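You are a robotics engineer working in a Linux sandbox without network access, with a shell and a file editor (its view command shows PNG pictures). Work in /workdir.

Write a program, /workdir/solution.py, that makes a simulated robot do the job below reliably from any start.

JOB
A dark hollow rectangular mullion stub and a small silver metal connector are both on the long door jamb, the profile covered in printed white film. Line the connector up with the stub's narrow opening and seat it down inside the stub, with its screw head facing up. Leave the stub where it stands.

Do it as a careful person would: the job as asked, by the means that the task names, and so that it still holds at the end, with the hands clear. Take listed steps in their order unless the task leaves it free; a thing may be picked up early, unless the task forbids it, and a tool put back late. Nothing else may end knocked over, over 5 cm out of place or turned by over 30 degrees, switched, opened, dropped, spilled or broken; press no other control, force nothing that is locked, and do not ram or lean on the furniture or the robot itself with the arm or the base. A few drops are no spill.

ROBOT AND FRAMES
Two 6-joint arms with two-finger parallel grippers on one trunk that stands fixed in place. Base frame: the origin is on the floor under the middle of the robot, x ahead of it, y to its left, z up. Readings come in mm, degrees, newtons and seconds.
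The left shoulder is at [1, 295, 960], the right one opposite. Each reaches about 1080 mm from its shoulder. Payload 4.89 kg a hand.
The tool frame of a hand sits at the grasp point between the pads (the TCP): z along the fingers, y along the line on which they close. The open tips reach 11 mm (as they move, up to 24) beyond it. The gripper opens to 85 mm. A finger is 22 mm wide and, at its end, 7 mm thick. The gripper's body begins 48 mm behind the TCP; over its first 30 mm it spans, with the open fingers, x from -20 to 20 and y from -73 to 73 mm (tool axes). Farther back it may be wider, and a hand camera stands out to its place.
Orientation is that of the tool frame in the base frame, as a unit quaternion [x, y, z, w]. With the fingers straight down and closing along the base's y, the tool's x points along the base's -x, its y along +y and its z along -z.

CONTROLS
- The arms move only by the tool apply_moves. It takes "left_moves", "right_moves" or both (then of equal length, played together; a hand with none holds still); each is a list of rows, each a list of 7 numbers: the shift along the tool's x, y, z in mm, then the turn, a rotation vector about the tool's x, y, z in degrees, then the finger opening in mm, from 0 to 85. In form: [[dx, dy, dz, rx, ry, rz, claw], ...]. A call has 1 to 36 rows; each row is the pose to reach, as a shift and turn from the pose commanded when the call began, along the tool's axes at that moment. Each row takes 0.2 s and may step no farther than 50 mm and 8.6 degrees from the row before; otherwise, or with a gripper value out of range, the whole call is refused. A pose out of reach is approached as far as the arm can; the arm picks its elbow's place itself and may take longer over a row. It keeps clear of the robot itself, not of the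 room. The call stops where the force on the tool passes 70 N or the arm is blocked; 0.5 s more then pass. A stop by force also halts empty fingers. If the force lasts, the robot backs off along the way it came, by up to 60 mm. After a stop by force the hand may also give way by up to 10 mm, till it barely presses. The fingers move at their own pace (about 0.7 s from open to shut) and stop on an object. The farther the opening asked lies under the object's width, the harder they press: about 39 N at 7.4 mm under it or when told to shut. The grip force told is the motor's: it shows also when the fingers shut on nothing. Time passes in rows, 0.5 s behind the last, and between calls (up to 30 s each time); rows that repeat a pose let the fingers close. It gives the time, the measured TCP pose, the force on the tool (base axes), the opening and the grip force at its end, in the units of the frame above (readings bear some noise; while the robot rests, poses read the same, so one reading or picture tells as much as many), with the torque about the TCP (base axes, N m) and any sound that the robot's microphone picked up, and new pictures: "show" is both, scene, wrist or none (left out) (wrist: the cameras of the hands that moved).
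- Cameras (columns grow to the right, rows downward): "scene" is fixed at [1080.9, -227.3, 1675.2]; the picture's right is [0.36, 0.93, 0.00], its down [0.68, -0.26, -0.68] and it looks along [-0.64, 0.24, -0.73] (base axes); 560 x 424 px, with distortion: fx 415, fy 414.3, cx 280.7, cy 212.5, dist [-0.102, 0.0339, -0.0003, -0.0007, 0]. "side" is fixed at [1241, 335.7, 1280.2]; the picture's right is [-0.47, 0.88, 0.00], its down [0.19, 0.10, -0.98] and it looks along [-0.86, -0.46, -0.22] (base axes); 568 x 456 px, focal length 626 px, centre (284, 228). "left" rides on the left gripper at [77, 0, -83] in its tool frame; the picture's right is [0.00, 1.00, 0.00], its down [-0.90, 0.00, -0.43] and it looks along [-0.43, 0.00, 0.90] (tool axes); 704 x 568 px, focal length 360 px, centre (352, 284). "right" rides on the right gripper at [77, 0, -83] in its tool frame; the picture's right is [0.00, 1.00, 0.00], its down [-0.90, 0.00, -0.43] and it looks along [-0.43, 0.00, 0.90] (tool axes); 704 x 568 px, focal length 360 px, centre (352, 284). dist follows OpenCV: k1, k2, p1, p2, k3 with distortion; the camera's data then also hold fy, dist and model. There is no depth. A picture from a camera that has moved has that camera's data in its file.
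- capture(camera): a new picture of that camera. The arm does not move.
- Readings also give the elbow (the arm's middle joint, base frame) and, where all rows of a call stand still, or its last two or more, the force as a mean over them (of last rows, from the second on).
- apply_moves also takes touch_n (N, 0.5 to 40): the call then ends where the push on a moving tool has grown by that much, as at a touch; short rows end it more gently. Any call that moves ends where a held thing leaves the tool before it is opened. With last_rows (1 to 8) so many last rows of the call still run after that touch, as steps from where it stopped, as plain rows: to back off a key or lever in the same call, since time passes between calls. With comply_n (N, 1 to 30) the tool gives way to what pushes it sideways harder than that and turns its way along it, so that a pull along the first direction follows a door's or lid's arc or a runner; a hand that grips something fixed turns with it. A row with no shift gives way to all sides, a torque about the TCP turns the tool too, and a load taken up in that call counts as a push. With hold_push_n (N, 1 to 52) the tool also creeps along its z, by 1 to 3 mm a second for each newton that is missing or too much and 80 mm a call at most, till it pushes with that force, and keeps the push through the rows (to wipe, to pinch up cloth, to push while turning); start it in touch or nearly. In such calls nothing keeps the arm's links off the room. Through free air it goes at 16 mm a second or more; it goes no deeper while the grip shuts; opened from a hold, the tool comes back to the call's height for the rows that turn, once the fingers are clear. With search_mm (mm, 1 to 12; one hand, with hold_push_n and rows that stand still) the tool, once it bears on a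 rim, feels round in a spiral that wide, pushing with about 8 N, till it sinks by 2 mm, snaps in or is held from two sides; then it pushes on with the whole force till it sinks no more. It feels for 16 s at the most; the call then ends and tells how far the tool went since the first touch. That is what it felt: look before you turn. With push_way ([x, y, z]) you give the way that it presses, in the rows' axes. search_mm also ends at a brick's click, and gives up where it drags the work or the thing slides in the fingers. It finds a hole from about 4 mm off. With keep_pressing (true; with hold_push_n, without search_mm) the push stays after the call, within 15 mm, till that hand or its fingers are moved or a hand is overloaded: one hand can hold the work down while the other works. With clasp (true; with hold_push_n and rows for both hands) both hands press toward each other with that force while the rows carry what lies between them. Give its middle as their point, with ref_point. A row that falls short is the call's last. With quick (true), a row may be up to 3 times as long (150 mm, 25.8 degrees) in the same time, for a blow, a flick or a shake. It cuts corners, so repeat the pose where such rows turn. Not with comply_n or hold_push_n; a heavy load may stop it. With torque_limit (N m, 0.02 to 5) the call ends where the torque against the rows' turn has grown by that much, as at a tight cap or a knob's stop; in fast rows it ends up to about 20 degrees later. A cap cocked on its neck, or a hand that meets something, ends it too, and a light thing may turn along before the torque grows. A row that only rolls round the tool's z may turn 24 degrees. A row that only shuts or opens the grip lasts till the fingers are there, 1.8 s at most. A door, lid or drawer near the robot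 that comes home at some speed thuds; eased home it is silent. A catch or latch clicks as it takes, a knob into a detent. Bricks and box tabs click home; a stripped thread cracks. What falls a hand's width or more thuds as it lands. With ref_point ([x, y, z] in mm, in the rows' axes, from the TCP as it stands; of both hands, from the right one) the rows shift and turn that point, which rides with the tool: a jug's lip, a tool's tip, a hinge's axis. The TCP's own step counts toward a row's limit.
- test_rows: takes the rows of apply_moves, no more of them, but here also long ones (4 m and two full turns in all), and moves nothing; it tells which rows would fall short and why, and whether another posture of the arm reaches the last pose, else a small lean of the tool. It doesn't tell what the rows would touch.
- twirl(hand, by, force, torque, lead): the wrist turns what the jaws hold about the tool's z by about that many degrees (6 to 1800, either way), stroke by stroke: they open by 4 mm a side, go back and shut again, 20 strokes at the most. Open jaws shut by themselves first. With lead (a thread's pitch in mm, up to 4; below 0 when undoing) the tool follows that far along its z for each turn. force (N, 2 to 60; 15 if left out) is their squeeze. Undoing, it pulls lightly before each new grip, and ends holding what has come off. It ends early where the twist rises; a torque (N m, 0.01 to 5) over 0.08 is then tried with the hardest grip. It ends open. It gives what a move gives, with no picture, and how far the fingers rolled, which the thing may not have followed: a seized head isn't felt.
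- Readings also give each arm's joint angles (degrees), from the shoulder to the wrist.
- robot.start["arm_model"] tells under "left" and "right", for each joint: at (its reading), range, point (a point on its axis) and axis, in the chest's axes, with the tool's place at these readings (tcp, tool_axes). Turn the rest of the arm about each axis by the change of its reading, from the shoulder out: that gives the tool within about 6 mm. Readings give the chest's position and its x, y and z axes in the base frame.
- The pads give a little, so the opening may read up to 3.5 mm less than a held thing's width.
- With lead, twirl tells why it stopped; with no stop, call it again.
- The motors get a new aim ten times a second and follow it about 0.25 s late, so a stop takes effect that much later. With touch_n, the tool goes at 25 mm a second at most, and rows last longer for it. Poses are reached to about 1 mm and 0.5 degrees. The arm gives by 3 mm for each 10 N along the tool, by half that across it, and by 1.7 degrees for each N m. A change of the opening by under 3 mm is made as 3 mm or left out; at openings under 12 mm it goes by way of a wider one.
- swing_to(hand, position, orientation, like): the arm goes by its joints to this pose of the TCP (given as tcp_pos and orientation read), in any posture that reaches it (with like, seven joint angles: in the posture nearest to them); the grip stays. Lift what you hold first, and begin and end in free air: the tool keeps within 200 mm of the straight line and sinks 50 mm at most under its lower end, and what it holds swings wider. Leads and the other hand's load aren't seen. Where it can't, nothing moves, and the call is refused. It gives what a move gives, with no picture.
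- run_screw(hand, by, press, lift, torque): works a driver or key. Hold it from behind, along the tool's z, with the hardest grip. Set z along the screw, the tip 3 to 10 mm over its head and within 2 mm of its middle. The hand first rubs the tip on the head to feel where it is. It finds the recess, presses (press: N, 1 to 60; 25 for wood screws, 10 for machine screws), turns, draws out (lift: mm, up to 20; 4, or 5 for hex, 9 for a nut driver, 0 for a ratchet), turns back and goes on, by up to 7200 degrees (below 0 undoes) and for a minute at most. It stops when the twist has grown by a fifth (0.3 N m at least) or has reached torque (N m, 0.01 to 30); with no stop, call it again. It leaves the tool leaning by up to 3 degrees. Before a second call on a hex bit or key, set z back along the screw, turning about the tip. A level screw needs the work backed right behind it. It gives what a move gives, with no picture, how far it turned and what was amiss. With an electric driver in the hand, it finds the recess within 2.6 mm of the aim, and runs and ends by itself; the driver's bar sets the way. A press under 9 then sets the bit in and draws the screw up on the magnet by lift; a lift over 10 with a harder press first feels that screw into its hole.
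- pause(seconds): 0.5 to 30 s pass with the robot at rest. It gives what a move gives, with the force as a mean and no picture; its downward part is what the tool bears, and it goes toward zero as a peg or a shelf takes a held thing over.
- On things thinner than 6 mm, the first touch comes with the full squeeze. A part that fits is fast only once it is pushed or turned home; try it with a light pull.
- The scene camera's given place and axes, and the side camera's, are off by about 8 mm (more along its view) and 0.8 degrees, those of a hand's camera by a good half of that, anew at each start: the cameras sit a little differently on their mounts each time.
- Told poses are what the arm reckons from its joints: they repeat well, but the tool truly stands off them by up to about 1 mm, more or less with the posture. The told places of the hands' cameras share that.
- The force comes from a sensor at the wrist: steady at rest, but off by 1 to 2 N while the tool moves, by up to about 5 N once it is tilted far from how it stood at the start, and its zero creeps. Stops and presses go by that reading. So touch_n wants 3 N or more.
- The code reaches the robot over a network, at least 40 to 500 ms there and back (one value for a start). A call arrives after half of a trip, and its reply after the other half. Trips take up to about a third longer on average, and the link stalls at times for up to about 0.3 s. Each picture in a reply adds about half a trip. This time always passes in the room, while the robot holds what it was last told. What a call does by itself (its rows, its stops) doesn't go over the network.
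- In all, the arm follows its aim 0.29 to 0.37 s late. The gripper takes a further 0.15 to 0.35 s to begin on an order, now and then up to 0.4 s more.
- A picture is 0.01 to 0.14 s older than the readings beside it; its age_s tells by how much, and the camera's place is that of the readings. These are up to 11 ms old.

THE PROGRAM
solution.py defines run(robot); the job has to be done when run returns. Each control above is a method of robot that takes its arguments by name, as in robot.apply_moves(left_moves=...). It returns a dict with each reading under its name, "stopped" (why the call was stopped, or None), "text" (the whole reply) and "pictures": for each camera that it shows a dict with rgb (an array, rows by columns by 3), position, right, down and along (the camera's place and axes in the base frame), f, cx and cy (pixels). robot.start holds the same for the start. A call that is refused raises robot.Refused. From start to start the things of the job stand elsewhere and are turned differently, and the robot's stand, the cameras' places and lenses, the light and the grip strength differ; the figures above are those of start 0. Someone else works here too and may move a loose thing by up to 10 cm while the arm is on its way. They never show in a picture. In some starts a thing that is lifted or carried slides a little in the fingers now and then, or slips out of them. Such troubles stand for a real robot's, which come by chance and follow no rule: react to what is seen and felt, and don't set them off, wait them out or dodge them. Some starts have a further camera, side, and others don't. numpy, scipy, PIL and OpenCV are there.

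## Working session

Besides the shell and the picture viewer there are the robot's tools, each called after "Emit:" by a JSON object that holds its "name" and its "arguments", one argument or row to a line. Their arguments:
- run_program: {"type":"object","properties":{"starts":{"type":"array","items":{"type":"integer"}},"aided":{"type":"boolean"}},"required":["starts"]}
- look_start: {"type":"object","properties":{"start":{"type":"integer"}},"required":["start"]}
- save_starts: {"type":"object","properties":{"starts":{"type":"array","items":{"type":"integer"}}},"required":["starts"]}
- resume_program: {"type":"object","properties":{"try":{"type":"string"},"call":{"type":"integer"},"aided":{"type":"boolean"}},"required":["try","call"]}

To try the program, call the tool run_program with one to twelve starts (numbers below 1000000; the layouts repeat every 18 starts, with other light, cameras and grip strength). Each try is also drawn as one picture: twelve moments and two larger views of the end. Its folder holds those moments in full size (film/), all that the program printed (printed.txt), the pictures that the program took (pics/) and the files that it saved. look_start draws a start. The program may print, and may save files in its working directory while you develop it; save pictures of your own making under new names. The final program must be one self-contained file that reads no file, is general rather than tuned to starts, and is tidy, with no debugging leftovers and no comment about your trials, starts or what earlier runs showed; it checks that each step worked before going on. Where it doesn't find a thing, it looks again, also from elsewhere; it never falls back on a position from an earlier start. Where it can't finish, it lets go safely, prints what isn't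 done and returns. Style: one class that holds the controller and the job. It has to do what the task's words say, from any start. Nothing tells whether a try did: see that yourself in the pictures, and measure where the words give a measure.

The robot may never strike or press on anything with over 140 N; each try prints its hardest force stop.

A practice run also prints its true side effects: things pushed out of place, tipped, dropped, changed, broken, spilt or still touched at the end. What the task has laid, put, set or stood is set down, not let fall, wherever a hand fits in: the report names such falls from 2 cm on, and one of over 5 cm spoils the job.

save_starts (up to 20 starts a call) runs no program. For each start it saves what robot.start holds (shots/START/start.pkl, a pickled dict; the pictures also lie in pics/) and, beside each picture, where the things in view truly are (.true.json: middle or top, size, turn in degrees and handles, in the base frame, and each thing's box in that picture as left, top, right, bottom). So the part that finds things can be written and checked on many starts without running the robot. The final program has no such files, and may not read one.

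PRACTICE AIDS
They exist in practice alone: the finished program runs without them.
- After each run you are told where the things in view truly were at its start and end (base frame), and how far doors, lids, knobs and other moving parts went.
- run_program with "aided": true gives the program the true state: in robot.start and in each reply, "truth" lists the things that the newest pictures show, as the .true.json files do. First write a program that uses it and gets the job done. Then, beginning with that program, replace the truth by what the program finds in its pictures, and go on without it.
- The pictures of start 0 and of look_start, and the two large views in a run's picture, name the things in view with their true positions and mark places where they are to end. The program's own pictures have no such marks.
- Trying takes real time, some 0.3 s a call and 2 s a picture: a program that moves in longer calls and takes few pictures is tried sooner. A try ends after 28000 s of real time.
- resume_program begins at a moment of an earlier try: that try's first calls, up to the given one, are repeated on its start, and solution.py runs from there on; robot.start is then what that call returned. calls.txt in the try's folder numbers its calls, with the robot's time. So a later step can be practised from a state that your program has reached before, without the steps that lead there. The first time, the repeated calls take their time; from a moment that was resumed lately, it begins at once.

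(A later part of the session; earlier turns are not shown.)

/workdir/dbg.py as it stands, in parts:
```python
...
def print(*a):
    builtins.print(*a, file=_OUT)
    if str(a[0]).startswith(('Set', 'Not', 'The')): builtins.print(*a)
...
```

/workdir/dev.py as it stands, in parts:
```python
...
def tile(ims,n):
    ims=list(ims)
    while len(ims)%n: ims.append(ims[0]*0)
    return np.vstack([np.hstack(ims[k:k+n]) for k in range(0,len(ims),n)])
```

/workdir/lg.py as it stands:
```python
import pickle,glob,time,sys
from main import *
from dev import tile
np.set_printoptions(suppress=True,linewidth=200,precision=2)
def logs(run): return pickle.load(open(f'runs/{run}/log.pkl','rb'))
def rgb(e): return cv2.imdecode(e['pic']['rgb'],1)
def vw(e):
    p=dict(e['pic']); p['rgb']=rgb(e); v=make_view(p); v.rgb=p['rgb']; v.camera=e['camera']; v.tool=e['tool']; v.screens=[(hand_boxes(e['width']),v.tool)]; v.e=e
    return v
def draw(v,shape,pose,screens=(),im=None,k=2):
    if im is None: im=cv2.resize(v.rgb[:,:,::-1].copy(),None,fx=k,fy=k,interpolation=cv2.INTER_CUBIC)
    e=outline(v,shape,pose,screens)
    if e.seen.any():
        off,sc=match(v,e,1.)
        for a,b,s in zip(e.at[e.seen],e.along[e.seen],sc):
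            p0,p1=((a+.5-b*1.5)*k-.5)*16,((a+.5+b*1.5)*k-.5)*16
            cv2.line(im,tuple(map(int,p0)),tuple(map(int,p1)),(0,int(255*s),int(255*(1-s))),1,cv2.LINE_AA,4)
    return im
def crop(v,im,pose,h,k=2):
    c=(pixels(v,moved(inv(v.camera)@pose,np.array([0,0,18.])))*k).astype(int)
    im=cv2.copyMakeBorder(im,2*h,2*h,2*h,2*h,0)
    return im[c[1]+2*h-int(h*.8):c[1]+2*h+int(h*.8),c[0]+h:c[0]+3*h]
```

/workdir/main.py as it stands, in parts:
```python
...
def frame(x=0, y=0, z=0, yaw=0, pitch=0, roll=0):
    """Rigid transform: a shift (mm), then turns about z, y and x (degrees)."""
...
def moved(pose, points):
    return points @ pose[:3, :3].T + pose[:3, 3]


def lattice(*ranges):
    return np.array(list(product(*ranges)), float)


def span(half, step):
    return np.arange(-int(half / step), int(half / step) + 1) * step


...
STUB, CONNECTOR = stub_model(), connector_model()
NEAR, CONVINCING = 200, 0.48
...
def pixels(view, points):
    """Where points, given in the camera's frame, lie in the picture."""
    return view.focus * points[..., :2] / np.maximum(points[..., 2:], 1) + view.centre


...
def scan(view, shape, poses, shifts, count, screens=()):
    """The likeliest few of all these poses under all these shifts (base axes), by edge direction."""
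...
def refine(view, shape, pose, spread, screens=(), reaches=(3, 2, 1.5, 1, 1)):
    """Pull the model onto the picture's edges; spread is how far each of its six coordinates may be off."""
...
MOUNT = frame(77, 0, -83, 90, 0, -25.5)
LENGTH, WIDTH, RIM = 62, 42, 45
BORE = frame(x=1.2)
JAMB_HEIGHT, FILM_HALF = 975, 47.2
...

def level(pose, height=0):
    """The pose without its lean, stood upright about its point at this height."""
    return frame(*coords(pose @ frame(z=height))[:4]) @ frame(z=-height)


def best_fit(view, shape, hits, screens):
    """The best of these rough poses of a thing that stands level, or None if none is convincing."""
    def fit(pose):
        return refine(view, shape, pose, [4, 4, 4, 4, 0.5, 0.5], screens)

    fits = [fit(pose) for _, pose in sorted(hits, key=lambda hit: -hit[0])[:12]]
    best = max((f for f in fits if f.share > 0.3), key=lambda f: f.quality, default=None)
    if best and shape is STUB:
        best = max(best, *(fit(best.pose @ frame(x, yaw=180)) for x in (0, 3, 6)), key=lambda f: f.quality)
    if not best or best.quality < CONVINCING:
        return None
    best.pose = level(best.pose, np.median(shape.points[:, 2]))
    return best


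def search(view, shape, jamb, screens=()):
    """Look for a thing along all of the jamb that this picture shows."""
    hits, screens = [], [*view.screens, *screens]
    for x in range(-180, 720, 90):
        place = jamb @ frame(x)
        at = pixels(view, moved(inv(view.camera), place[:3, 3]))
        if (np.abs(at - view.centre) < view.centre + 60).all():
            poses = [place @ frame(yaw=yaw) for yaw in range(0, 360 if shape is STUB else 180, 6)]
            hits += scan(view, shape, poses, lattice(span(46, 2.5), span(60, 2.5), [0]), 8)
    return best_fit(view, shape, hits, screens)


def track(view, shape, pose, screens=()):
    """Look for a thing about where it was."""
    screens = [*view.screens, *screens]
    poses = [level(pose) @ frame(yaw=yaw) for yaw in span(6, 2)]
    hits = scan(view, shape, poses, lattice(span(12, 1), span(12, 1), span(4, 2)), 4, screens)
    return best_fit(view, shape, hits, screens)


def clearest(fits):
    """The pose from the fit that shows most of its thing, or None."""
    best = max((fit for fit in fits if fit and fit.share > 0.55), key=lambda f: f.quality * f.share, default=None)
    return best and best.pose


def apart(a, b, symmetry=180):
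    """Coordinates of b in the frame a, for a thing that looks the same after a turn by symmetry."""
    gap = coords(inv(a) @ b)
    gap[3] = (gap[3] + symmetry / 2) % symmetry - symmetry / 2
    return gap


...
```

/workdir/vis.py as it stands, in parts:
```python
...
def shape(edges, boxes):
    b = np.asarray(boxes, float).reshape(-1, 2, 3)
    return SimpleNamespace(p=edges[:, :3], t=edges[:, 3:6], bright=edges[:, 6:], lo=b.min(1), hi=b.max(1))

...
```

Emit:
{"name": "run_program", "arguments": {
  "starts": [0,4,6,9,10,12,18,22,24,27,28,30],
  "aided": true
}}

```text
start 0: the program ran to its end; ended at 74 s after 37 calls; force stops 0; side effects: connector was dropped, not set down; picture: runs/014_start0/film.png
truly, at the start (base frame, mm): mullion connector middle [825.0, -8.0, 990.0], turned 79.0 degrees; short mullion stub bore top [600.0, 14.0, 975.0], turned 108.0 degrees; jamb end channel middle [524.0, -2.0, 959.0], slid to 7.0 (shut 0.0, open 20.0); short mullion stub middle [599.0, 18.0, 997.0], turned 108.0 degrees
truly, at the end (base frame, mm): mullion connector middle [667.0, 9.0, 990.0], turned 97.0 degrees; short mullion stub bore top [600.0, 14.0, 975.0], turned 108.0 degrees; first connector screw middle [667.0, 9.0, 1004.0], turned to 1800.0 degrees (shut 0.0, open 1800.0); first connector far cheek middle [649.0, 6.0, 992.0], slid to 3.2 (shut 0.0, open 3.0); first connector near cheek middle [686.0, 11.0, 992.0], slid to 3.2 (shut 0.0, open 3.0); short mullion stub middle [599.0, 18.0, 997.0], turned 108.0 degrees; jamb end channel middle [524.0, -2.0, 959.0], slid to 7.0 (shut 0.0, open 20.0); short black offcut middle [584.0, -372.0, 812.0], turned 16.0 degrees; teal tapping block middle [616.0, -389.0, 813.0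], turned -70.0 degrees; driver bit middle [533.0, -377.0, 810.0], turned 4.0 degrees; driver bit middle [533.0, -388.0, 810.0], turned 4.0 degrees; small bit box middle [533.0, -383.0, 807.0], turned -86.0 degrees; tall white offcut middle [561.0, -419.0, 815.0], turned -71.0 degrees; tall white offcut middle [577.0, -446.0, 815.0], turned -71.0 degrees
truly, parts that move: jamb end channel slides from 0 (shut) to 20 (open) mm: 7 at the start, 7 to 7 on the way, 7 at the end; first connector far cheek slides from 0 (shut) to 3 (open) mm: 3.2 at the start, 3.2 to 3.2 on the way, 3.2 at the end; first connector screw turns from 0 (shut) to 1800 (open) degrees: 1800 at the start, 1800 to 1800 on the way, 1800 at the end; first connector near cheek slides from 0 (shut) to 3 (open) mm: 3.2 at the start, 3.2 to 3.2 on the way, 3.2 at the end; first connector screw shank slides from 0 (shut) to 4 (open) mm: 4 at the start, 4 to 4 on the way, 4 at the end; steel air screwdriver direction switch slides from 0 (shut) to 12 (open) mm: 0 at the start, 0 to 0 on the way, 0 at the end
Set free at [-25.5 -61.3  58.3  -8.6]
Setback: practice drop.
Set {'centre': [667.0, 9.0, 990.0], 'yaw': 97.0, 'tilt': 0}

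start 4: the program ran to its end; ended at 69 s after 36 calls; force stops 0; side effects: connector tipped; picture: runs/014_start4/film.png
truly, at the start (base frame, mm): mullion connector middle [736.0, -28.0, 990.0], turned 17.0 degrees; short mullion stub bore top [591.0, 9.0, 975.0], turned 154.0 degrees; short mullion stub middle [587.0, 11.0, 997.0], turned 154.0 degrees; jamb end channel middle [524.0, -2.0, 959.0], slid to 7.0 (shut 0.0, open 20.0); first connector far cheek middle [730.0, -10.0, 992.0], slid to 3.2 (shut 0.0, open 3.0); first connector screw middle [736.0, -28.0, 1004.0], turned to 1800.0 degrees (shut 0.0, open 1800.0); first connector near cheek middle [742.0, -46.0, 992.0], slid to 3.2 (shut 0.0, open 3.0)
truly, at the end (base frame, mm): mullion connector middle [595.0, -1.0, 1006.0], turned 110.0 degrees; short mullion stub bore top [588.0, 4.0, 975.0], turned 151.0 degrees; first connector near cheek middle [583.0, -16.0, 1006.0], slid to 3.2 (shut 0.0, open 3.0); first connector far cheek middle [603.0, 16.0, 1006.0], slid to 3.2 (shut 0.0, open 3.0); first connector screw middle [583.0, 6.0, 1006.0], turned to 1800.0 degrees (shut 0.0, open 1800.0); short mullion stub middle [584.0, 6.0, 997.0], turned 151.0 degrees; jamb end channel middle [524.0, -2.0, 959.0], slid to 7.0 (shut 0.0, open 20.0); short black offcut middle [584.0, -372.0, 812.0], turned 16.0 degrees; teal tapping block middle [616.0, -389.0, 813.0], turned -70.0 degrees; driver bit middle [533.0, -377.0, 810.0], turned 4.0 degrees; driver bit middle [533.0, -388.0, 810.0], turned 4.0 degrees; small bit box middle [533.0, -383.0, 807.0], turned -86.0 degrees; tall white offcut middle [561.0, -419.0, 815.0], turned -71.0 degrees; tall white offcut middle [577.0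, -446.0, 815.0], turned -71.0 degrees
truly, parts that move: jamb end channel slides from 0 (shut) to 20 (open) mm: 7 at the start, 7 to 7 on the way, 7 at the end; first connector far cheek slides from 0 (shut) to 3 (open) mm: 3.2 at the start, 3.2 to 3.2 on the way, 3.2 at the end; first connector screw turns from 0 (shut) to 1800 (open) degrees: 1800 at the start, 1800 to 1800 on the way, 1800 at the end; first connector near cheek slides from 0 (shut) to 3 (open) mm: 3.2 at the start, 3.2 to 3.2 on the way, 3.2 at the end; first connector screw shank slides from 0 (shut) to 4 (open) mm: 4 at the start, 4 to 4 on the way, 4 at the end
Set free at [-35.5  -7.3  58.5  10.6]
Setback: practice drop.
Set {'centre': [595.0, -1.0, 1006.0], 'yaw': 110.0, 'tilt': 90}

start 6: the program ran to its end; ended at 110 s after 54 calls; force stops 0; side effects: connector tipped; picture: runs/014_start6/film.png
truly, at the start (base frame, mm): mullion connector middle [905.0, 41.0, 990.0], turned -116.0 degrees; short mullion stub bore top [698.0, 61.0, 975.0], turned -73.0 degrees; jamb end channel middle [524.0, 48.0, 959.0], slid to 7.0 (shut 0.0, open 20.0); short mullion stub middle [699.0, 57.0, 997.0], turned -73.0 degrees
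truly, at the end (base frame, mm): mullion connector middle [779.0, 59.0, 996.0], turned -66.0 degrees; short mullion stub bore top [698.0, 61.0, 975.0], turned -73.0 degrees; first connector near cheek middle [781.0, 60.0, 1015.0], slid to 3.2 (shut 0.0, open 3.0); first connector screw middle [792.0, 65.0, 996.0], turned to 1800.0 degrees (shut 0.0, open 1800.0); first connector far cheek middle [781.0, 60.0, 977.0], slid to 3.2 (shut 0.0, open 3.0); short mullion stub middle [699.0, 57.0, 997.0], turned -73.0 degrees; jamb end channel middle [524.0, 48.0, 959.0], slid to 7.0 (shut 0.0, open 20.0); white wedge middle [890.0, -200.0, 935.0], turned -90.0 degrees
truly, parts that move: jamb end channel slides from 0 (shut) to 20 (open) mm: 7 at the start, 7 to 7 on the way, 7 at the end; first connector near cheek slides from 0 (shut) to 3 (open) mm: 3.2 at the start, 3.2 to 3.2 on the way, 3.2 at the end; first connector screw turns from 0 (shut) to 1800 (open) degrees: 1800 at the start, 1800 to 1800 on the way, 1800 at the end; first connector far cheek slides from 0 (shut) to 3 (open) mm: 3.2 at the start, 3.2 to 3.2 on the way, 3.2 at the end; first connector screw shank slides from 0 (shut) to 4 (open) mm: 4 at the start, 4 to 4 on the way, 4 at the end
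Set free at [ 14.5  34.9  58.7 -12.7]
Setback: practice drop.
Set {'centre': [779.0, 59.0, 996.0], 'yaw': -66.0, 'tilt': 90}

start 9: the program ran to its end; ended at 75 s after 38 calls; force stops 0; side effects: connector tipped; picture: runs/014_start9/film.png
truly, at the start (base frame, mm): mullion connector middle [878.0, -36.0, 990.0], turned -27.0 degrees; short mullion stub bore top [737.0, -34.0, 975.0], turned -75.0 degrees; jamb end channel middle [524.0, -52.0, 959.0], slid to 7.0 (shut 0.0, open 20.0); short mullion stub middle [738.0, -38.0, 997.0], turned -75.0 degrees
truly, at the end (base frame, mm): mullion connector middle [834.0, -18.0, 992.0], turned -61.0 degrees; short mullion stub bore top [737.0, -34.0, 975.0], turned -75.0 degrees; first connector far cheek middle [817.0, -27.0, 990.0], slid to 3.2 (shut 0.0, open 3.0); short mullion stub middle [738.0, -38.0, 997.0], turned -75.0 degrees; first connector screw middle [834.0, -18.0, 978.0], turned to 1800.0 degrees (shut 0.0, open 1800.0); first connector near cheek middle [850.0, -9.0, 990.0], slid to 3.2 (shut 0.0, open 3.0); white wedge middle [890.0, -300.0, 935.0], turned -90.0 degrees; jamb end channel middle [524.0, -52.0, 959.0], slid to 7.0 (shut 0.0, open 20.0)
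truly, parts that move: jamb end channel slides from 0 (shut) to 20 (open) mm: 7 at the start, 7 to 7 on the way, 7 at the end; first connector near cheek slides from 0 (shut) to 3 (open) mm: 3.2 at the start, 3.2 to 3.2 on the way, 3.2 at the end; first connector screw turns from 0 (shut) to 1800 (open) degrees: 1800 at the start, 1800 to 1800 on the way, 1800 at the end; first connector far cheek slides from 0 (shut) to 3 (open) mm: 3.2 at the start, 3.2 to 3.2 on the way, 3.2 at the end; first connector screw shank slides from 0 (shut) to 4 (open) mm: 4 at the start, 4 to 4 on the way, 4 at the end
Set free at [15.1 48.  58.5 16.4]
Setback: practice drop.
Set {'centre': [834.0, -18.0, 992.0], 'yaw': -61.0, 'tilt': 180}

start 10: the program ran to its end; ended at 72 s after 39 calls; force stops 0; side effects: connector tipped; picture: runs/014_start10/film.png
truly, at the start (base frame, mm): mullion connector middle [751.0, -49.0, 990.0], turned -21.0 degrees; short mullion stub bore top [633.0, -32.0, 975.0], turned -146.0 degrees; short mullion stub middle [630.0, -34.0, 997.0], turned -146.0 degrees; jamb end channel middle [524.0, -52.0, 959.0], slid to 7.0 (shut 0.0, open 20.0); first connector screw middle [751.0, -49.0, 1004.0], turned to 1800.0 degrees (shut 0.0, open 1800.0); first connector far cheek middle [758.0, -32.0, 992.0], slid to 3.2 (shut 0.0, open 3.0); first connector near cheek middle [744.0, -67.0, 992.0], slid to 3.2 (shut 0.0, open 3.0)
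truly, at the end (base frame, mm): mullion connector middle [642.0, -17.0, 996.0], turned 40.0 degrees; short mullion stub bore top [632.0, -29.0, 975.0], turned -144.0 degrees; first connector near cheek middle [641.0, -15.0, 1015.0], slid to 3.2 (shut 0.0, open 3.0); short mullion stub middle [629.0, -31.0, 997.0], turned -144.0 degrees; first connector far cheek middle [641.0, -15.0, 977.0], slid to 3.2 (shut 0.0, open 3.0); first connector screw middle [633.0, -6.0, 996.0], turned to 1800.0 degrees (shut 0.0, open 1800.0); jamb end channel middle [524.0, -52.0, 959.0], slid to 7.0 (shut 0.0, open 20.0); white wedge middle [890.0, -300.0, 935.0], turned -90.0 degrees; short black offcut middle [584.0, -422.0, 812.0], turned 16.0 degrees; teal tapping block middle [616.0, -439.0, 813.0], turned -70.0 degrees
truly, parts that move: jamb end channel slides from 0 (shut) to 20 (open) mm: 7 at the start, 7 to 7 on the way, 7 at the end; first connector screw turns from 0 (shut) to 1800 (open) degrees: 1800 at the start, 1800 to 1800 on the way, 1800 at the end; first connector far cheek slides from 0 (shut) to 3 (open) mm: 3.2 at the start, 3.2 to 3.2 on the way, 3.2 at the end; first connector near cheek slides from 0 (shut) to 3 (open) mm: 3.2 at the start, 3.2 to 3.2 on the way, 3.2 at the end; first connector screw shank slides from 0 (shut) to 4 (open) mm: 4 at the start, 4 to 4 on the way, 4 at the end
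Set free at [-14.3  13.5  58.3  -9.4]
Setback: practice drop.
Set {'centre': [642.0, -17.0, 996.0], 'yaw': 40.0, 'tilt': 90}

start 12: the program ran to its end; ended at 67 s after 38 calls; force stops 0; side effects: connector was dropped, not set down; picture: runs/014_start12/film.png
truly, at the start (base frame, mm): mullion connector middle [759.0, -12.0, 990.0], turned -84.0 degrees; short mullion stub bore top [544.0, 23.0, 975.0], turned -91.0 degrees; short mullion stub middle [544.0, 19.0, 997.0], turned -91.0 degrees; jamb end channel middle [524.0, -2.0, 959.0], slid to 7.0 (shut 0.0, open 20.0); first connector near cheek middle [741.0, -14.0, 992.0], slid to 3.2 (shut 0.0, open 3.0)
truly, at the end (base frame, mm): mullion connector middle [599.0, 12.0, 990.0], turned -87.0 degrees; short mullion stub bore top [544.0, 23.0, 975.0], turned -91.0 degrees; first connector screw middle [599.0, 12.0, 1004.0], turned to 1800.0 degrees (shut 0.0, open 1800.0); first connector far cheek middle [617.0, 13.0, 992.0], slid to 3.2 (shut 0.0, open 3.0); first connector near cheek middle [580.0, 11.0, 992.0], slid to 3.2 (shut 0.0, open 3.0); short mullion stub middle [544.0, 19.0, 997.0], turned -91.0 degrees; jamb end channel middle [524.0, -2.0, 959.0], slid to 7.0 (shut 0.0, open 20.0); white wedge middle [890.0, -250.0, 935.0], turned -90.0 degrees; short black offcut middle [584.0, -372.0, 812.0], turned 16.0 degrees; teal tapping block middle [616.0, -389.0, 813.0], turned -70.0 degrees; driver bit middle [533.0, -388.0, 810.0], turned 4.0 degrees; small bit box middle [533.0, -383.0, 807.0], turned -86.0 degrees; tall white offcut middle [561.0, -419.0, 815.0], turned -71.0 degrees; tall white offcut middle [577.0, -446.0, 815.0], turned -71.0 degrees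; long grey offcut middle [425.0, -401.0, 805.0], turned -80.0 degrees; steel air screwdriver direction switch middle [512.0, -436.0, 802.0], slid to 0.0 (shut 0.0, open 12.0)
truly, parts that move: jamb end channel slides from 0 (shut) to 20 (open) mm: 7 at the start, 7 to 7 on the way, 7 at the end; first connector near cheek slides from 0 (shut) to 3 (open) mm: 3.2 at the start, 3.2 to 3.2 on the way, 3.2 at the end; first connector screw turns from 0 (shut) to 1800 (open) degrees: 1800 at the start, 1800 to 1800 on the way, 1800 at the end; first connector far cheek slides from 0 (shut) to 3 (open) mm: 3.2 at the start, 3.2 to 3.2 on the way, 3.2 at the end; steel air screwdriver direction switch slides from 0 (shut) to 12 (open) mm: 0 at the start, 0 to 0 on the way, 0 at the end
Set free at [ 9.7 55.8 58.3  2.2]
Setback: practice drop.
Set {'centre': [599.0, 12.0, 990.0], 'yaw': -87.0, 'tilt': 0}

start 18: the program ran to its end; ended at 61 s after 36 calls; force stops 0; side effects: none; picture: runs/014_start18/film.png
truly, at the start (base frame, mm): mullion connector middle [825.0, -8.0, 990.0], turned 79.0 degrees; short mullion stub bore top [600.0, 14.0, 975.0], turned 108.0 degrees; short mullion stub middle [599.0, 18.0, 997.0], turned 108.0 degrees; jamb end channel middle [524.0, -2.0, 959.0], slid to 7.0 (shut 0.0, open 20.0); first connector far cheek middle [807.0, -4.0, 992.0], slid to 3.2 (shut 0.0, open 3.0)
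truly, at the end (base frame, mm): mullion connector middle [664.0, 10.0, 990.0], turned 99.0 degrees; short mullion stub bore top [600.0, 14.0, 975.0], turned 108.0 degrees; first connector screw middle [664.0, 10.0, 1004.0], turned to 1800.0 degrees (shut 0.0, open 1800.0); first connector far cheek middle [646.0, 8.0, 992.0], slid to 3.2 (shut 0.0, open 3.0); first connector near cheek middle [683.0, 13.0, 992.0], slid to 3.2 (shut 0.0, open 3.0); short mullion stub middle [599.0, 18.0, 997.0], turned 108.0 degrees; jamb end channel middle [524.0, -2.0, 959.0], slid to 7.0 (shut 0.0, open 20.0); teal tapping block middle [616.0, -389.0, 813.0], turned -70.0 degrees; tall white offcut middle [561.0, -419.0, 815.0], turned -71.0 degrees; tall white offcut middle [577.0, -446.0, 815.0], turned -71.0 degrees
truly, parts that move: jamb end channel slides from 0 (shut) to 20 (open) mm: 7 at the start, 7 to 7 on the way, 7 at the end; first connector far cheek slides from 0 (shut) to 3 (open) mm: 3.2 at the start, 3.2 to 3.2 on the way, 3.2 at the end; first connector screw turns from 0 (shut) to 1800 (open) degrees: 1800 at the start, 1800 to 1800 on the way, 1800 at the end; first connector near cheek slides from 0 (shut) to 3 (open) mm: 3.2 at the start, 3.2 to 3.2 on the way, 3.2 at the end; first connector screw shank slides from 0 (shut) to 4 (open) mm: 4 at the start, 4 to 4 on the way, 4 at the end
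Setback: the connector slipped out of the fingers.
Set {'centre': [664.0, 10.0, 990.0], 'yaw': 99.0, 'tilt': 0}

start 22: the program ran to its end; ended at 63 s after 36 calls; force stops 0; side effects: connector tipped; picture: runs/014_start22/film.png
truly, at the start (base frame, mm): mullion connector middle [736.0, -28.0, 990.0], turned 17.0 degrees; short mullion stub bore top [591.0, 9.0, 975.0], turned 154.0 degrees; short mullion stub middle [587.0, 11.0, 997.0], turned 154.0 degrees; jamb end channel middle [524.0, -2.0, 959.0], slid to 7.0 (shut 0.0, open 20.0); first connector screw middle [736.0, -28.0, 1004.0], turned to 1800.0 degrees (shut 0.0, open 1800.0); first connector near cheek middle [742.0, -46.0, 992.0], slid to 3.2 (shut 0.0, open 3.0); first connector far cheek middle [730.0, -10.0, 992.0], slid to 3.2 (shut 0.0, open 3.0); driver bit middle [533.0, -377.0, 810.0], turned 4.0 degrees; short black offcut middle [584.0, -372.0, 812.0], turned 16.0 degrees; driver bit middle [533.0, -388.0, 810.0], turned 4.0 degrees; small bit box middle [533.0, -383.0, 807.0], turned -86.0 degrees; tall white offcut middle [561.0, -419.0, 815.0], turned -71.0 degrees; teal tapping block middle [616.0, -389.0, 813.0], turned -70.0 degrees; long grey offcut middle [425.0, -401.0, 805.0], turned -80.0 degrees; tall white offcut middle [577.0, -446.0, 815.0], turned -71.0 degrees
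truly, at the end (base frame, mm): mullion connector middle [589.0, 9.0, 1006.0], turned 115.0 degrees; short mullion stub bore top [591.0, 9.0, 975.0], turned 153.0 degrees; first connector near cheek middle [577.0, -6.0, 1006.0], slid to 3.2 (shut 0.0, open 3.0); first connector far cheek middle [597.0, 26.0, 1006.0], slid to 3.2 (shut 0.0, open 3.0); first connector screw middle [577.0, 16.0, 1006.0], turned to 1800.0 degrees (shut 0.0, open 1800.0); short mullion stub middle [588.0, 10.0, 997.0], turned 153.0 degrees; jamb end channel middle [524.0, -2.0, 959.0], slid to 7.0 (shut 0.0, open 20.0); white wedge middle [890.0, -250.0, 935.0], turned -90.0 degrees; short black offcut middle [584.0, -372.0, 812.0], turned 16.0 degrees; teal tapping block middle [616.0, -389.0, 813.0], turned -70.0 degrees; driver bit middle [533.0, -377.0, 810.0], turned 4.0 degrees; driver bit middle [533.0, -388.0, 810.0], turned 4.0 degrees; small bit box middle [533.0, -383.0, 807.0], turned -86.0 degrees; tall white offcut middle [561.0, -419.0, 815.0], turned -71.0 degrees; tall white offcut middle [577.0, -446.0, 815.0], turned -71.0 degrees
truly, parts that move: jamb end channel slides from 0 (shut) to 20 (open) mm: 7 at the start, 7 to 7 on the way, 7 at the end; first connector screw turns from 0 (shut) to 1800 (open) degrees: 1800 at the start, 1800 to 1800 on the way, 1800 at the end; first connector near cheek slides from 0 (shut) to 3 (open) mm: 3.2 at the start, 3.2 to 3.2 on the way, 3.2 at the end; first connector far cheek slides from 0 (shut) to 3 (open) mm: 3.2 at the start, 3.2 to 3.2 on the way, 3.2 at the end; first connector screw shank slides from 0 (shut) to 4 (open) mm: 4 at the start, 4 to 4 on the way, 4 at the end
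Set free at [-30.6  -6.1  58.3   9.3]
Setback: practice drop.
Set {'centre': [589.0, 9.0, 1006.0], 'yaw': 115.0, 'tilt': 90}

start 24: the program ran to its end; ended at 70 s after 39 calls; force stops 0; side effects: connector tipped; picture: runs/014_start24/film.png
truly, at the start (base frame, mm): mullion connector middle [905.0, 41.0, 990.0], turned -116.0 degrees; short mullion stub bore top [698.0, 61.0, 975.0], turned -73.0 degrees; jamb end channel middle [524.0, 48.0, 959.0], slid to 7.0 (shut 0.0, open 20.0); short mullion stub middle [699.0, 57.0, 997.0], turned -73.0 degrees; driver bit middle [533.0, -327.0, 810.0], turned 4.0 degrees; driver bit middle [534.0, -337.0, 810.0], turned 4.0 degrees; short black offcut middle [584.0, -322.0, 812.0], turned 16.0 degrees
truly, at the end (base frame, mm): mullion connector middle [779.0, 63.0, 996.0], turned -102.0 degrees; short mullion stub bore top [698.0, 61.0, 975.0], turned -73.0 degrees; first connector near cheek middle [781.0, 63.0, 1015.0], slid to 3.2 (shut 0.0, open 3.0); first connector screw middle [793.0, 60.0, 996.0], turned to 1800.0 degrees (shut 0.0, open 1800.0); first connector far cheek middle [781.0, 63.0, 977.0], slid to 3.2 (shut 0.0, open 3.0); short mullion stub middle [699.0, 57.0, 997.0], turned -73.0 degrees; jamb end channel middle [524.0, 48.0, 959.0], slid to 7.0 (shut 0.0, open 20.0); white wedge middle [890.0, -200.0, 935.0], turned -90.0 degrees
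truly, parts that move: jamb end channel slides from 0 (shut) to 20 (open) mm: 7 at the start, 7 to 7 on the way, 7 at the end; first connector near cheek slides from 0 (shut) to 3 (open) mm: 3.2 at the start, 3.2 to 3.2 on the way, 3.2 at the end; first connector screw turns from 0 (shut) to 1800 (open) degrees: 1800 at the start, 1800 to 1800 on the way, 1800 at the end; first connector far cheek slides from 0 (shut) to 3 (open) mm: 3.2 at the start, 3.2 to 3.2 on the way, 3.2 at the end; first connector screw shank slides from 0 (shut) to 4 (open) mm: 4 at the start, 4 to 4 on the way, 4 at the end
Set free at [15.8 37.5 57.1 -8.1]
Setback: practice drop.
Set {'centre': [779.0, 63.0, 996.0], 'yaw': -102.0, 'tilt': 90}

start 27: the program ran to its end; ended at 74 s after 38 calls; force stops 0; side effects: connector tipped; picture: runs/014_start27/film.png
truly, at the start (base frame, mm): mullion connector middle [878.0, -36.0, 990.0], turned -27.0 degrees; short mullion stub bore top [737.0, -34.0, 975.0], turned -75.0 degrees; jamb end channel middle [524.0, -52.0, 959.0], slid to 7.0 (shut 0.0, open 20.0)
truly, at the end (base frame, mm): mullion connector middle [808.0, -10.0, 996.0], turned -56.0 degrees; short mullion stub bore top [737.0, -34.0, 975.0], turned -74.0 degrees; first connector near cheek middle [810.0, -8.0, 1015.0], slid to 3.2 (shut 0.0, open 3.0); first connector screw middle [820.0, -2.0, 996.0], turned to 1800.0 degrees (shut 0.0, open 1800.0); short mullion stub middle [738.0, -38.0, 997.0], turned -74.0 degrees; first connector far cheek middle [810.0, -8.0, 977.0], slid to 3.2 (shut 0.0, open 3.0); white wedge middle [890.0, -300.0, 935.0], turned -90.0 degrees; jamb end channel middle [524.0, -52.0, 959.0], slid to 7.0 (shut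 0.0, open 20.0)
truly, parts that move: jamb end channel slides from 0 (shut) to 20 (open) mm: 7 at the start, 7 to 7 on the way, 7 at the end; first connector near cheek slides from 0 (shut) to 3 (open) mm: 3.2 at the start, 3.2 to 3.2 on the way, 3.2 at the end; first connector screw turns from 0 (shut) to 1800 (open) degrees: 1800 at the start, 1800 to 1800 on the way, 1800 at the end; first connector far cheek slides from 0 (shut) to 3 (open) mm: 3.2 at the start, 3.2 to 3.2 on the way, 3.2 at the end; first connector screw shank slides from 0 (shut) to 4 (open) mm: 4 at the start, 4 to 4 on the way, 4 at the end
Set free at [ 9.4 29.7 57.8 10.1]
Setback: practice drop.
Set {'centre': [808.0, -10.0, 996.0], 'yaw': -56.0, 'tilt': 90}

start 28: the program ran to its end; ended at 65 s after 36 calls; force stops 0; side effects: none; picture: runs/014_start28/film.png
truly, at the start (base frame, mm): mullion connector middle [751.0, -49.0, 990.0], turned -20.0 degrees; short mullion stub bore top [633.0, -32.0, 975.0], turned -146.0 degrees; jamb end channel middle [524.0, -52.0, 959.0], slid to 7.0 (shut 0.0, open 20.0); short mullion stub middle [630.0, -34.0, 997.0], turned -146.0 degrees; first connector screw middle [751.0, -49.0, 1004.0], turned to 1800.0 degrees (shut 0.0, open 1800.0); first connector far cheek middle [758.0, -32.0, 992.0], slid to 3.2 (shut 0.0, open 3.0); first connector near cheek middle [744.0, -66.0, 992.0], slid to 3.2 (shut 0.0, open 3.0)
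truly, at the end (base frame, mm): mullion connector middle [750.0, -49.0, 990.0], turned -21.0 degrees; short mullion stub bore top [633.0, -32.0, 975.0], turned -146.0 degrees; first connector near cheek middle [744.0, -66.0, 992.0], slid to 3.2 (shut 0.0, open 3.0); first connector screw middle [750.0, -49.0, 1004.0], turned to 1800.0 degrees (shut 0.0, open 1800.0); first connector far cheek middle [757.0, -31.0, 992.0], slid to 3.2 (shut 0.0, open 3.0); short mullion stub middle [630.0, -34.0, 997.0], turned -146.0 degrees; jamb end channel middle [524.0, -52.0, 959.0], slid to 7.0 (shut 0.0, open 20.0); white wedge middle [890.0, -300.0, 935.0], turned -90.0 degrees; teal tapping block middle [616.0, -439.0, 813.0], turned -70.0 degrees
truly, parts that move: jamb end channel slides from 0 (shut) to 20 (open) mm: 7 at the start, 7 to 7 on the way, 7 at the end; first connector screw turns from 0 (shut) to 1800 (open) degrees: 1800 at the start, 1800 to 1800 on the way, 1800 at the end; first connector far cheek slides from 0 (shut) to 3 (open) mm: 3.2 at the start, 3.2 to 3.2 on the way, 3.2 at the end; first connector near cheek slides from 0 (shut) to 3 (open) mm: 3.2 at the start, 3.2 to 3.2 on the way, 3.2 at the end; first connector screw shank slides from 0 (shut) to 4 (open) mm: 4 at the start, 4 to 4 on the way, 4 at the end
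Setback: the connector slipped out of the fingers.
Set {'centre': [750.0, -49.0, 990.0], 'yaw': -21.0, 'tilt': 0}

start 30: the program ran to its end; ended at 68 s after 38 calls; force stops 0; side effects: none; picture: runs/014_start30/film.png
truly, at the start (base frame, mm): mullion connector middle [759.0, -12.0, 990.0], turned -84.0 degrees; short mullion stub bore top [544.0, 23.0, 975.0], turned -91.0 degrees; short mullion stub middle [544.0, 19.0, 997.0], turned -91.0 degrees; jamb end channel middle [524.0, -2.0, 959.0], slid to 7.0 (shut 0.0, open 20.0)
truly, at the end (base frame, mm): mullion connector middle [600.0, 13.0, 990.0], turned -93.0 degrees; short mullion stub bore top [544.0, 23.0, 975.0], turned -91.0 degrees; first connector screw middle [600.0, 13.0, 1004.0], turned to 1800.0 degrees (shut 0.0, open 1800.0); first connector far cheek middle [618.0, 12.0, 992.0], slid to 3.2 (shut 0.0, open 3.0); first connector near cheek middle [581.0, 14.0, 992.0], slid to 3.2 (shut 0.0, open 3.0); short mullion stub middle [544.0, 19.0, 997.0], turned -91.0 degrees; jamb end channel middle [524.0, -2.0, 959.0], slid to 7.0 (shut 0.0, open 20.0); white wedge middle [890.0, -250.0, 935.0], turned -90.0 degrees; short black offcut middle [584.0, -372.0, 812.0], turned 16.0 degrees; teal tapping block middle [616.0, -389.0, 813.0], turned -70.0 degrees; driver bit middle [533.0, -377.0, 810.0], turned 4.0 degrees; driver bit middle [534.0, -387.0, 810.0], turned 4.0 degrees; small bit box middle [533.0, -382.0, 807.0], turned -86.0 degrees; tall white offcut middle [561.0, -419.0, 815.0], turned -71.0 degrees; tall white offcut middle [577.0, -446.0, 815.0], turned -71.0 degrees; long grey offcut middle [426.0, -401.0, 805.0], turned -80.0 degrees
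truly, parts that move: jamb end channel slides from 0 (shut) to 20 (open) mm: 7 at the start, 7 to 7 on the way, 7 at the end; first connector near cheek slides from 0 (shut) to 3 (open) mm: 3.2 at the start, 3.2 to 3.2 on the way, 3.2 at the end; first connector screw turns from 0 (shut) to 1800 (open) degrees: 1800 at the start, 1800 to 1800 on the way, 1800 at the end; first connector far cheek slides from 0 (shut) to 3 (open) mm: 3.2 at the start, 3.2 to 3.2 on the way, 3.2 at the end
Set free at [ 9.7 55.6 57.7  2.1]
Setback: practice drop.
Set {'centre': [600.0, 13.0, 990.0], 'yaw': -93.0, 'tilt': 0}
```

```bash
cd /workdir && export OMP_NUM_THREADS=1 && cat > tip.py <<'E'
from lg import *
def true_pose(T):
    c=np.array(T['mullion connector']['centre']); z=np.array(T['first connector screw']['centre'])-c
    y=np.array(T['first connector far cheek']['centre'])-np.array(T['first connector near cheek']['centre'])
    y/=norm(y); z=z-(z@y)*y; z/=norm(z); P=np.eye(4); P[:3,:3]=np.array([np.cross(y,z),y,z]).T; P[:3,3]=c
    return P@frame(z=-15)
def tipped(pat):
    for run in sorted(glob.glob(f'runs/{pat}*')):
        L=logs(run[5:]); T=L[-1].get('all')
        try:
            if T['mullion connector']['tilt']>10: yield run,L[-4:],true_pose(T),L[-1]['truth']['stub']
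        except Exception as e: pass
if __name__=='__main__':
  ims=[]
  for run,E,P,S in tipped('014'):
    row=[]
    for e in E[2:]:
        v=vw(e); scr=v.screens+[(STUB.boxes,S)]
        f=refine(v,CONNECTOR,P,[2,2,2,2,2,2],scr); print(run,round(f.quality,2),round(f.share,2),apart(P,f.pose))
        im=cv2.resize(v.rgb[:,:,::-1].copy(),None,fx=2,fy=2,interpolation=cv2.INTER_CUBIC)
        im=(255*(im/255.)**.7).astype(np.uint8)
        row.append(crop(v,im,P,150))
    ims+=row
  cv2.imwrite('v/a.png',tile(ims,4))
E
python tip.py
```

```text
runs/014_start10 0.67 1.12 [ 0.01 -0.14  0.68  1.   -0.89  0.91]
runs/014_start10 0.75 0.87 [ 0.69 -1.06 -0.07 -1.22 -0.42  0.14]
runs/014_start22 0.62 0.88 [ 0.31 -1.19 -0.12  2.43 -0.38  0.5 ]
runs/014_start22 0.68 0.99 [ 0.94 -0.26 -0.67 -0.02  0.22  0.37]
runs/014_start24 0.75 0.8 [ 0.57 -0.83 -1.5  -1.09  0.25  0.29]
runs/014_start24 0.56 1.0 [-0.22  0.02  0.17 -0.17 -0.95 -0.22]
runs/014_start27 0.56 0.84 [-0.89 -0.3   0.1   0.07 -0.37  0.84]
runs/014_start27 0.74 1.02 [-0.04  0.21  0.19 -0.9  -0.51  0.06]
runs/014_start4 0.51 0.74 [ 1.36  0.41 -0.08 -0.79 -0.94  1.17]
runs/014_start4 0.76 1.0 [ 0.06 -0.07 -0.28 -0.03  0.2   0.07]
runs/014_start6 0.71 0.8 [-0.17  0.11 -0.09 -0.81  0.75 -1.03]
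runs/014_start6 0.65 0.98 [-0.81 -0.53  0.05  0.33  1.   -0.98]
runs/014_start9 0.74 0.83 [ 0.41  0.45  0.77 -1.25 -1.83 -2.28]
runs/014_start9 0.75 1.0 [-0.01  0.46  2.71 -0.3   0.67  0.83]
```

View /workdir/v/a.png

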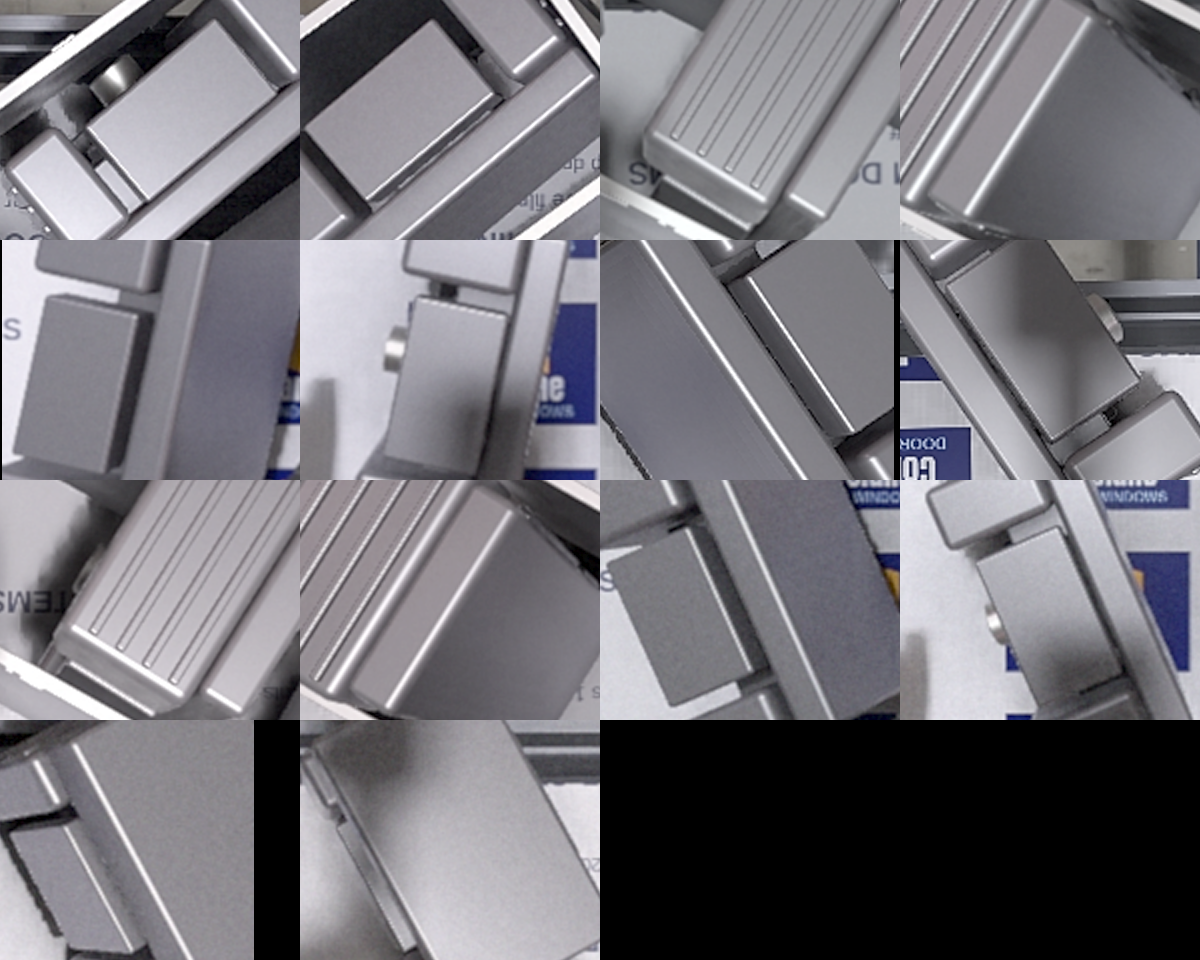

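```bash
cd /workdir && export OMP_NUM_THREADS=1 && cp main.py main_v2.py && python - <<'E'
s=open('main.py').read()
def rep(a,b):
    global s
    assert s.count(a)==1,(s.count(a),a)
    s=s.replace(a,b)
def block(a,b,new):
    global s
    i=s.index(a); j=s.index(b,i); s=s[:i]+new+s[j:]
rep('''def lattice(*ranges):''','''def turned(pose, point, vector):
    """The pose after a turn about a point, both given in base axes; vector is the turn's axis and angle."""
    turn = np.eye(4)
    turn[:3, :3] = Rotation.from_rotvec(vector).as_matrix()
    return frame(*point) @ turn @ frame(*-point) @ pose


def lattice(*ranges):''')
rep('''LENGTH, WIDTH, RIM = 62, 42, 45
''','''LENGTH, WIDTH, HEIGHT, RIM = 62, 42, 30, 45
''')
block('def level(pose, height=0):','def best_fit','''def resting(turn, ground=(0, 0, 0)):
    """The connector's pose when it is turned like this and lies on this point."""
    pose = turn.copy()
    pose[:3, 3] = np.add(ground, [0, 0, np.abs(turn[2, :3]) @ [LENGTH, WIDTH, HEIGHT] / 2])
    return pose @ frame(z=-HEIGHT / 2)


QUARTER_TURNS = [frame(roll=90), frame(roll=-90), frame(pitch=90), frame(pitch=-90)]
STANDING = [frame()]
FALLEN = [frame(z=RIM), *map(resting, [*QUARTER_TURNS, frame(roll=180)])]


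''')
block('def best_fit','def clearest','''def best_fit(view, shape, hits, screens):
    """The best of these rough poses of a thing that lies flat on one face, or None if none is convincing."""
    def fit(pose):
        return refine(view, shape, pose, [4, 4, 4, *(0.5 + 3.5 * np.abs(pose[2, 2::-1]))], screens)

    fits = [fit(pose) for _, pose in sorted(hits, key=lambda hit: -hit[0])[:12]]
    best = max((f for f in fits if f.share > 0.3), key=lambda f: f.quality, default=None)
    if best and shape is STUB:
        best = max(best, *(fit(best.pose @ frame(x, yaw=180)) for x in (0, 3, 6)), key=lambda f: f.quality)
    if not best or best.quality < CONVINCING:
        return None
    up = best.pose[:3, :3] @ np.round(best.pose[2, :3])
    best.pose = turned(best.pose, moved(best.pose, shape.points.mean(0)), np.cross(up, [0, 0, 1]))
    return best


def search(view, shape, jamb, screens=(), stance=np.eye(4)):
    """Look for a thing along all of the jamb that this picture shows."""
    hits = []
    for x in range(-180, 720, 90):
        place = jamb @ frame(x)
        at = pixels(view, moved(inv(view.camera), place[:3, 3]))
        if (np.abs(at - view.centre) < view.centre + 60).all():
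            poses = [place @ frame(yaw=yaw) @ stance for yaw in range(0, 360 if shape is STUB else 180, 6)]
            hits += scan(view, shape, poses, lattice(span(46, 2.5), span(60, 2.5), [0]), 8)
    return best_fit(view, shape, hits, [*view.screens, *screens])


def track(view, shape, pose, screens=()):
    """Look for a thing about where it was."""
    screens = [*view.screens, *screens]
    poses = [turned(pose, pose[:3, 3], np.radians([0, 0, yaw])) for yaw in span(6, 2)]
    hits = scan(view, shape, poses, lattice(span(12, 1), span(12, 1), span(4, 2)), 4, screens)
    return best_fit(view, shape, hits, screens)


''')
open('main.py','w').write(s)
E
cat > ev3.py <<'E'
from tip import *
import main; main.CONVINCING=0
def show(v,S,jamb,P):
    out=''
    for st in STANDING+FALLEN:
        f=search(v,CONNECTOR,jamb,[(STUB.boxes,S)],st)
        ok=f and P is not None and norm(apart(P,f.pose)[:3])<7 and norm(apart(P,f.pose)[3:])<10
        out+='  %s%.2f/%.1f'%('*' if ok else ' ',f.quality,f.share) if f else '   ---- ---'
    return out
if sys.argv[1]=='t':
  for run,E,P,S in tipped('014'):
    for e in E[:2]: print(run[9:],show(vw(e),S,e['jamb'],P))
else:
  for run in sorted(glob.glob('runs/013*'))[:8]:
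    L=logs(run[5:]); 
    for e in L[:3]: print(run[9:],show(vw(e),L[3]['stub'],L[3]['jamb'],L[3]['conn']))
E
(time python ev3.py t) 2>&1 & python ev3.py u > /tmp/u.txt; wait; cat /tmp/u.txt
```

```text
start10    0.32/0.8   0.29/0.9   0.41/0.9  *0.67/1.0   0.49/1.0   0.60/1.0   0.58/0.7
start10    0.30/1.0   0.29/1.0   0.42/1.0  *0.67/1.0   0.46/0.7   0.42/0.9   0.45/1.0
start22    0.32/0.8   0.31/1.0   0.32/1.0   0.41/0.9  *0.62/0.9   0.60/0.9   0.51/0.7
start22    0.34/0.6   0.30/1.0   0.33/0.9   0.39/0.6  *0.68/1.0   0.44/0.7   0.44/0.7
start24    0.24/1.0   0.34/0.5  *0.71/0.8   0.32/0.9   0.41/0.9   0.51/0.7   0.39/0.9
start24    0.32/1.0   0.38/0.3  *0.57/1.0   0.42/1.0   0.63/1.0   0.51/1.0   0.62/0.7
start27    0.30/0.9   0.24/0.9  *0.73/1.1   0.32/0.9   0.54/0.9   0.46/1.0   0.35/1.0
start27    0.29/0.9   0.27/0.4  *0.64/1.0   0.30/0.8   0.38/1.0   0.45/1.0   0.48/1.0
start4    0.36/0.8   0.29/1.0   0.33/0.8   0.37/1.0  *0.66/1.0   0.51/0.8   0.52/0.7
start4    0.33/0.6   0.31/1.0   0.29/0.9   0.38/0.9  *0.74/1.0   0.51/1.0   0.57/0.7
start6    0.28/0.9   0.33/0.5  *0.68/0.8   0.29/0.8   0.46/0.9   0.54/0.7   0.42/0.9
start6    0.32/1.0   0.38/0.4  *0.65/1.0   0.44/1.0   0.51/1.0   0.64/1.0   0.59/0.5
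start9    0.35/1.0   0.29/1.0   0.39/1.0   0.30/1.0   0.43/0.9   0.56/0.7  *0.69/1.0
start9    0.33/0.8   0.28/0.9   0.41/1.0   0.34/0.7   0.39/1.0   0.47/1.0   0.45/1.0

real	1m25.529s
user	1m24.789s
sys	0m0.153s
start58   *0.73/1.0   0.33/1.0   0.40/1.0   0.41/0.7   0.55/0.8   0.58/1.0   0.65/0.9
start58   *0.68/1.0   0.24/1.0   0.34/0.7   0.36/0.8   0.59/1.0   0.51/1.0   0.48/1.0
start58    0.33/1.0   0.29/1.0   0.39/1.0   0.34/1.0   0.32/1.0   0.48/0.9   0.42/1.0
start60    0.32/0.7   0.31/1.0   0.36/0.9   0.43/0.9   0.50/0.7   0.55/0.9   0.60/0.5
start60   *0.71/1.0   0.32/1.0   0.42/0.9   0.47/0.7   0.47/0.8   0.52/0.7   0.58/0.5
start60   *0.67/1.0   0.30/1.0   0.44/1.0   0.40/1.0   0.45/1.0   0.48/1.0   0.57/1.0
start61    0.33/0.5   0.22/0.6   0.34/0.9   0.34/0.4   0.32/1.0   0.38/0.8   0.42/1.0
start61   *0.67/1.0   0.32/1.0   0.41/1.0   0.28/0.9   0.38/0.7   0.37/0.8   0.51/1.0
start61   *0.64/1.0   0.29/1.0   0.36/1.0   0.35/1.0   0.39/1.0   0.59/1.0   0.41/1.0
start63    0.27/1.0   0.31/0.4   0.31/0.9   0.38/0.4   0.27/1.0   0.48/0.6   0.44/1.0
start63   *0.67/1.0   0.30/0.4   0.42/1.0   0.32/1.0   0.44/1.0   0.55/0.9   0.51/1.0
start63   *0.73/1.0   0.29/1.0   0.40/1.0   0.33/1.0   0.45/1.0   0.52/0.9   0.49/1.0
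start64   *0.72/1.0   0.29/1.0   0.29/1.0   0.32/0.9   0.42/1.0   0.53/1.0   0.50/1.0
start64   *0.70/1.0   0.30/1.0   0.31/0.9   0.31/0.8   0.46/1.0   0.53/1.0   0.49/1.0
start64    0.38/1.0   0.27/1.0   0.35/1.0   0.35/1.0   0.38/1.0   0.53/0.7   0.48/1.0
start66   *0.72/1.0   0.30/1.0   0.51/1.0   0.38/0.9   0.49/0.6   0.55/1.0   0.46/1.0
start66   *0.73/1.0   0.41/0.6   0.38/0.9   0.43/1.0   0.63/1.0   0.63/1.1   0.54/1.0
start66   *0.73/0.4   0.25/1.0   0.46/1.0   0.45/1.0   0.50/1.0   0.50/1.0   0.43/1.0
start68    0.23/1.0   0.29/0.6   0.43/0.5   0.35/0.9   0.34/1.0   0.42/1.0   0.56/0.9
start68   *0.61/1.0   0.32/0.9   0.36/1.0   0.42/1.0   0.41/1.0   0.41/1.0   0.69/0.4
start68   *0.59/1.1   0.29/1.0   0.37/1.0   0.42/1.0   0.41/0.7   0.50/1.0   0.55/1.0
start76   *0.69/1.0   0.36/1.0   0.26/0.9   0.38/0.8   0.49/1.0   0.60/1.0   0.56/1.0
start76   *0.60/1.0   0.33/0.6   0.43/0.9   0.32/0.9   0.50/0.8   0.53/1.0   0.56/0.7
start76    0.34/1.0   0.26/1.0   0.40/1.0   0.45/1.0   0.41/1.0   0.47/1.0   0.44/1.0
```

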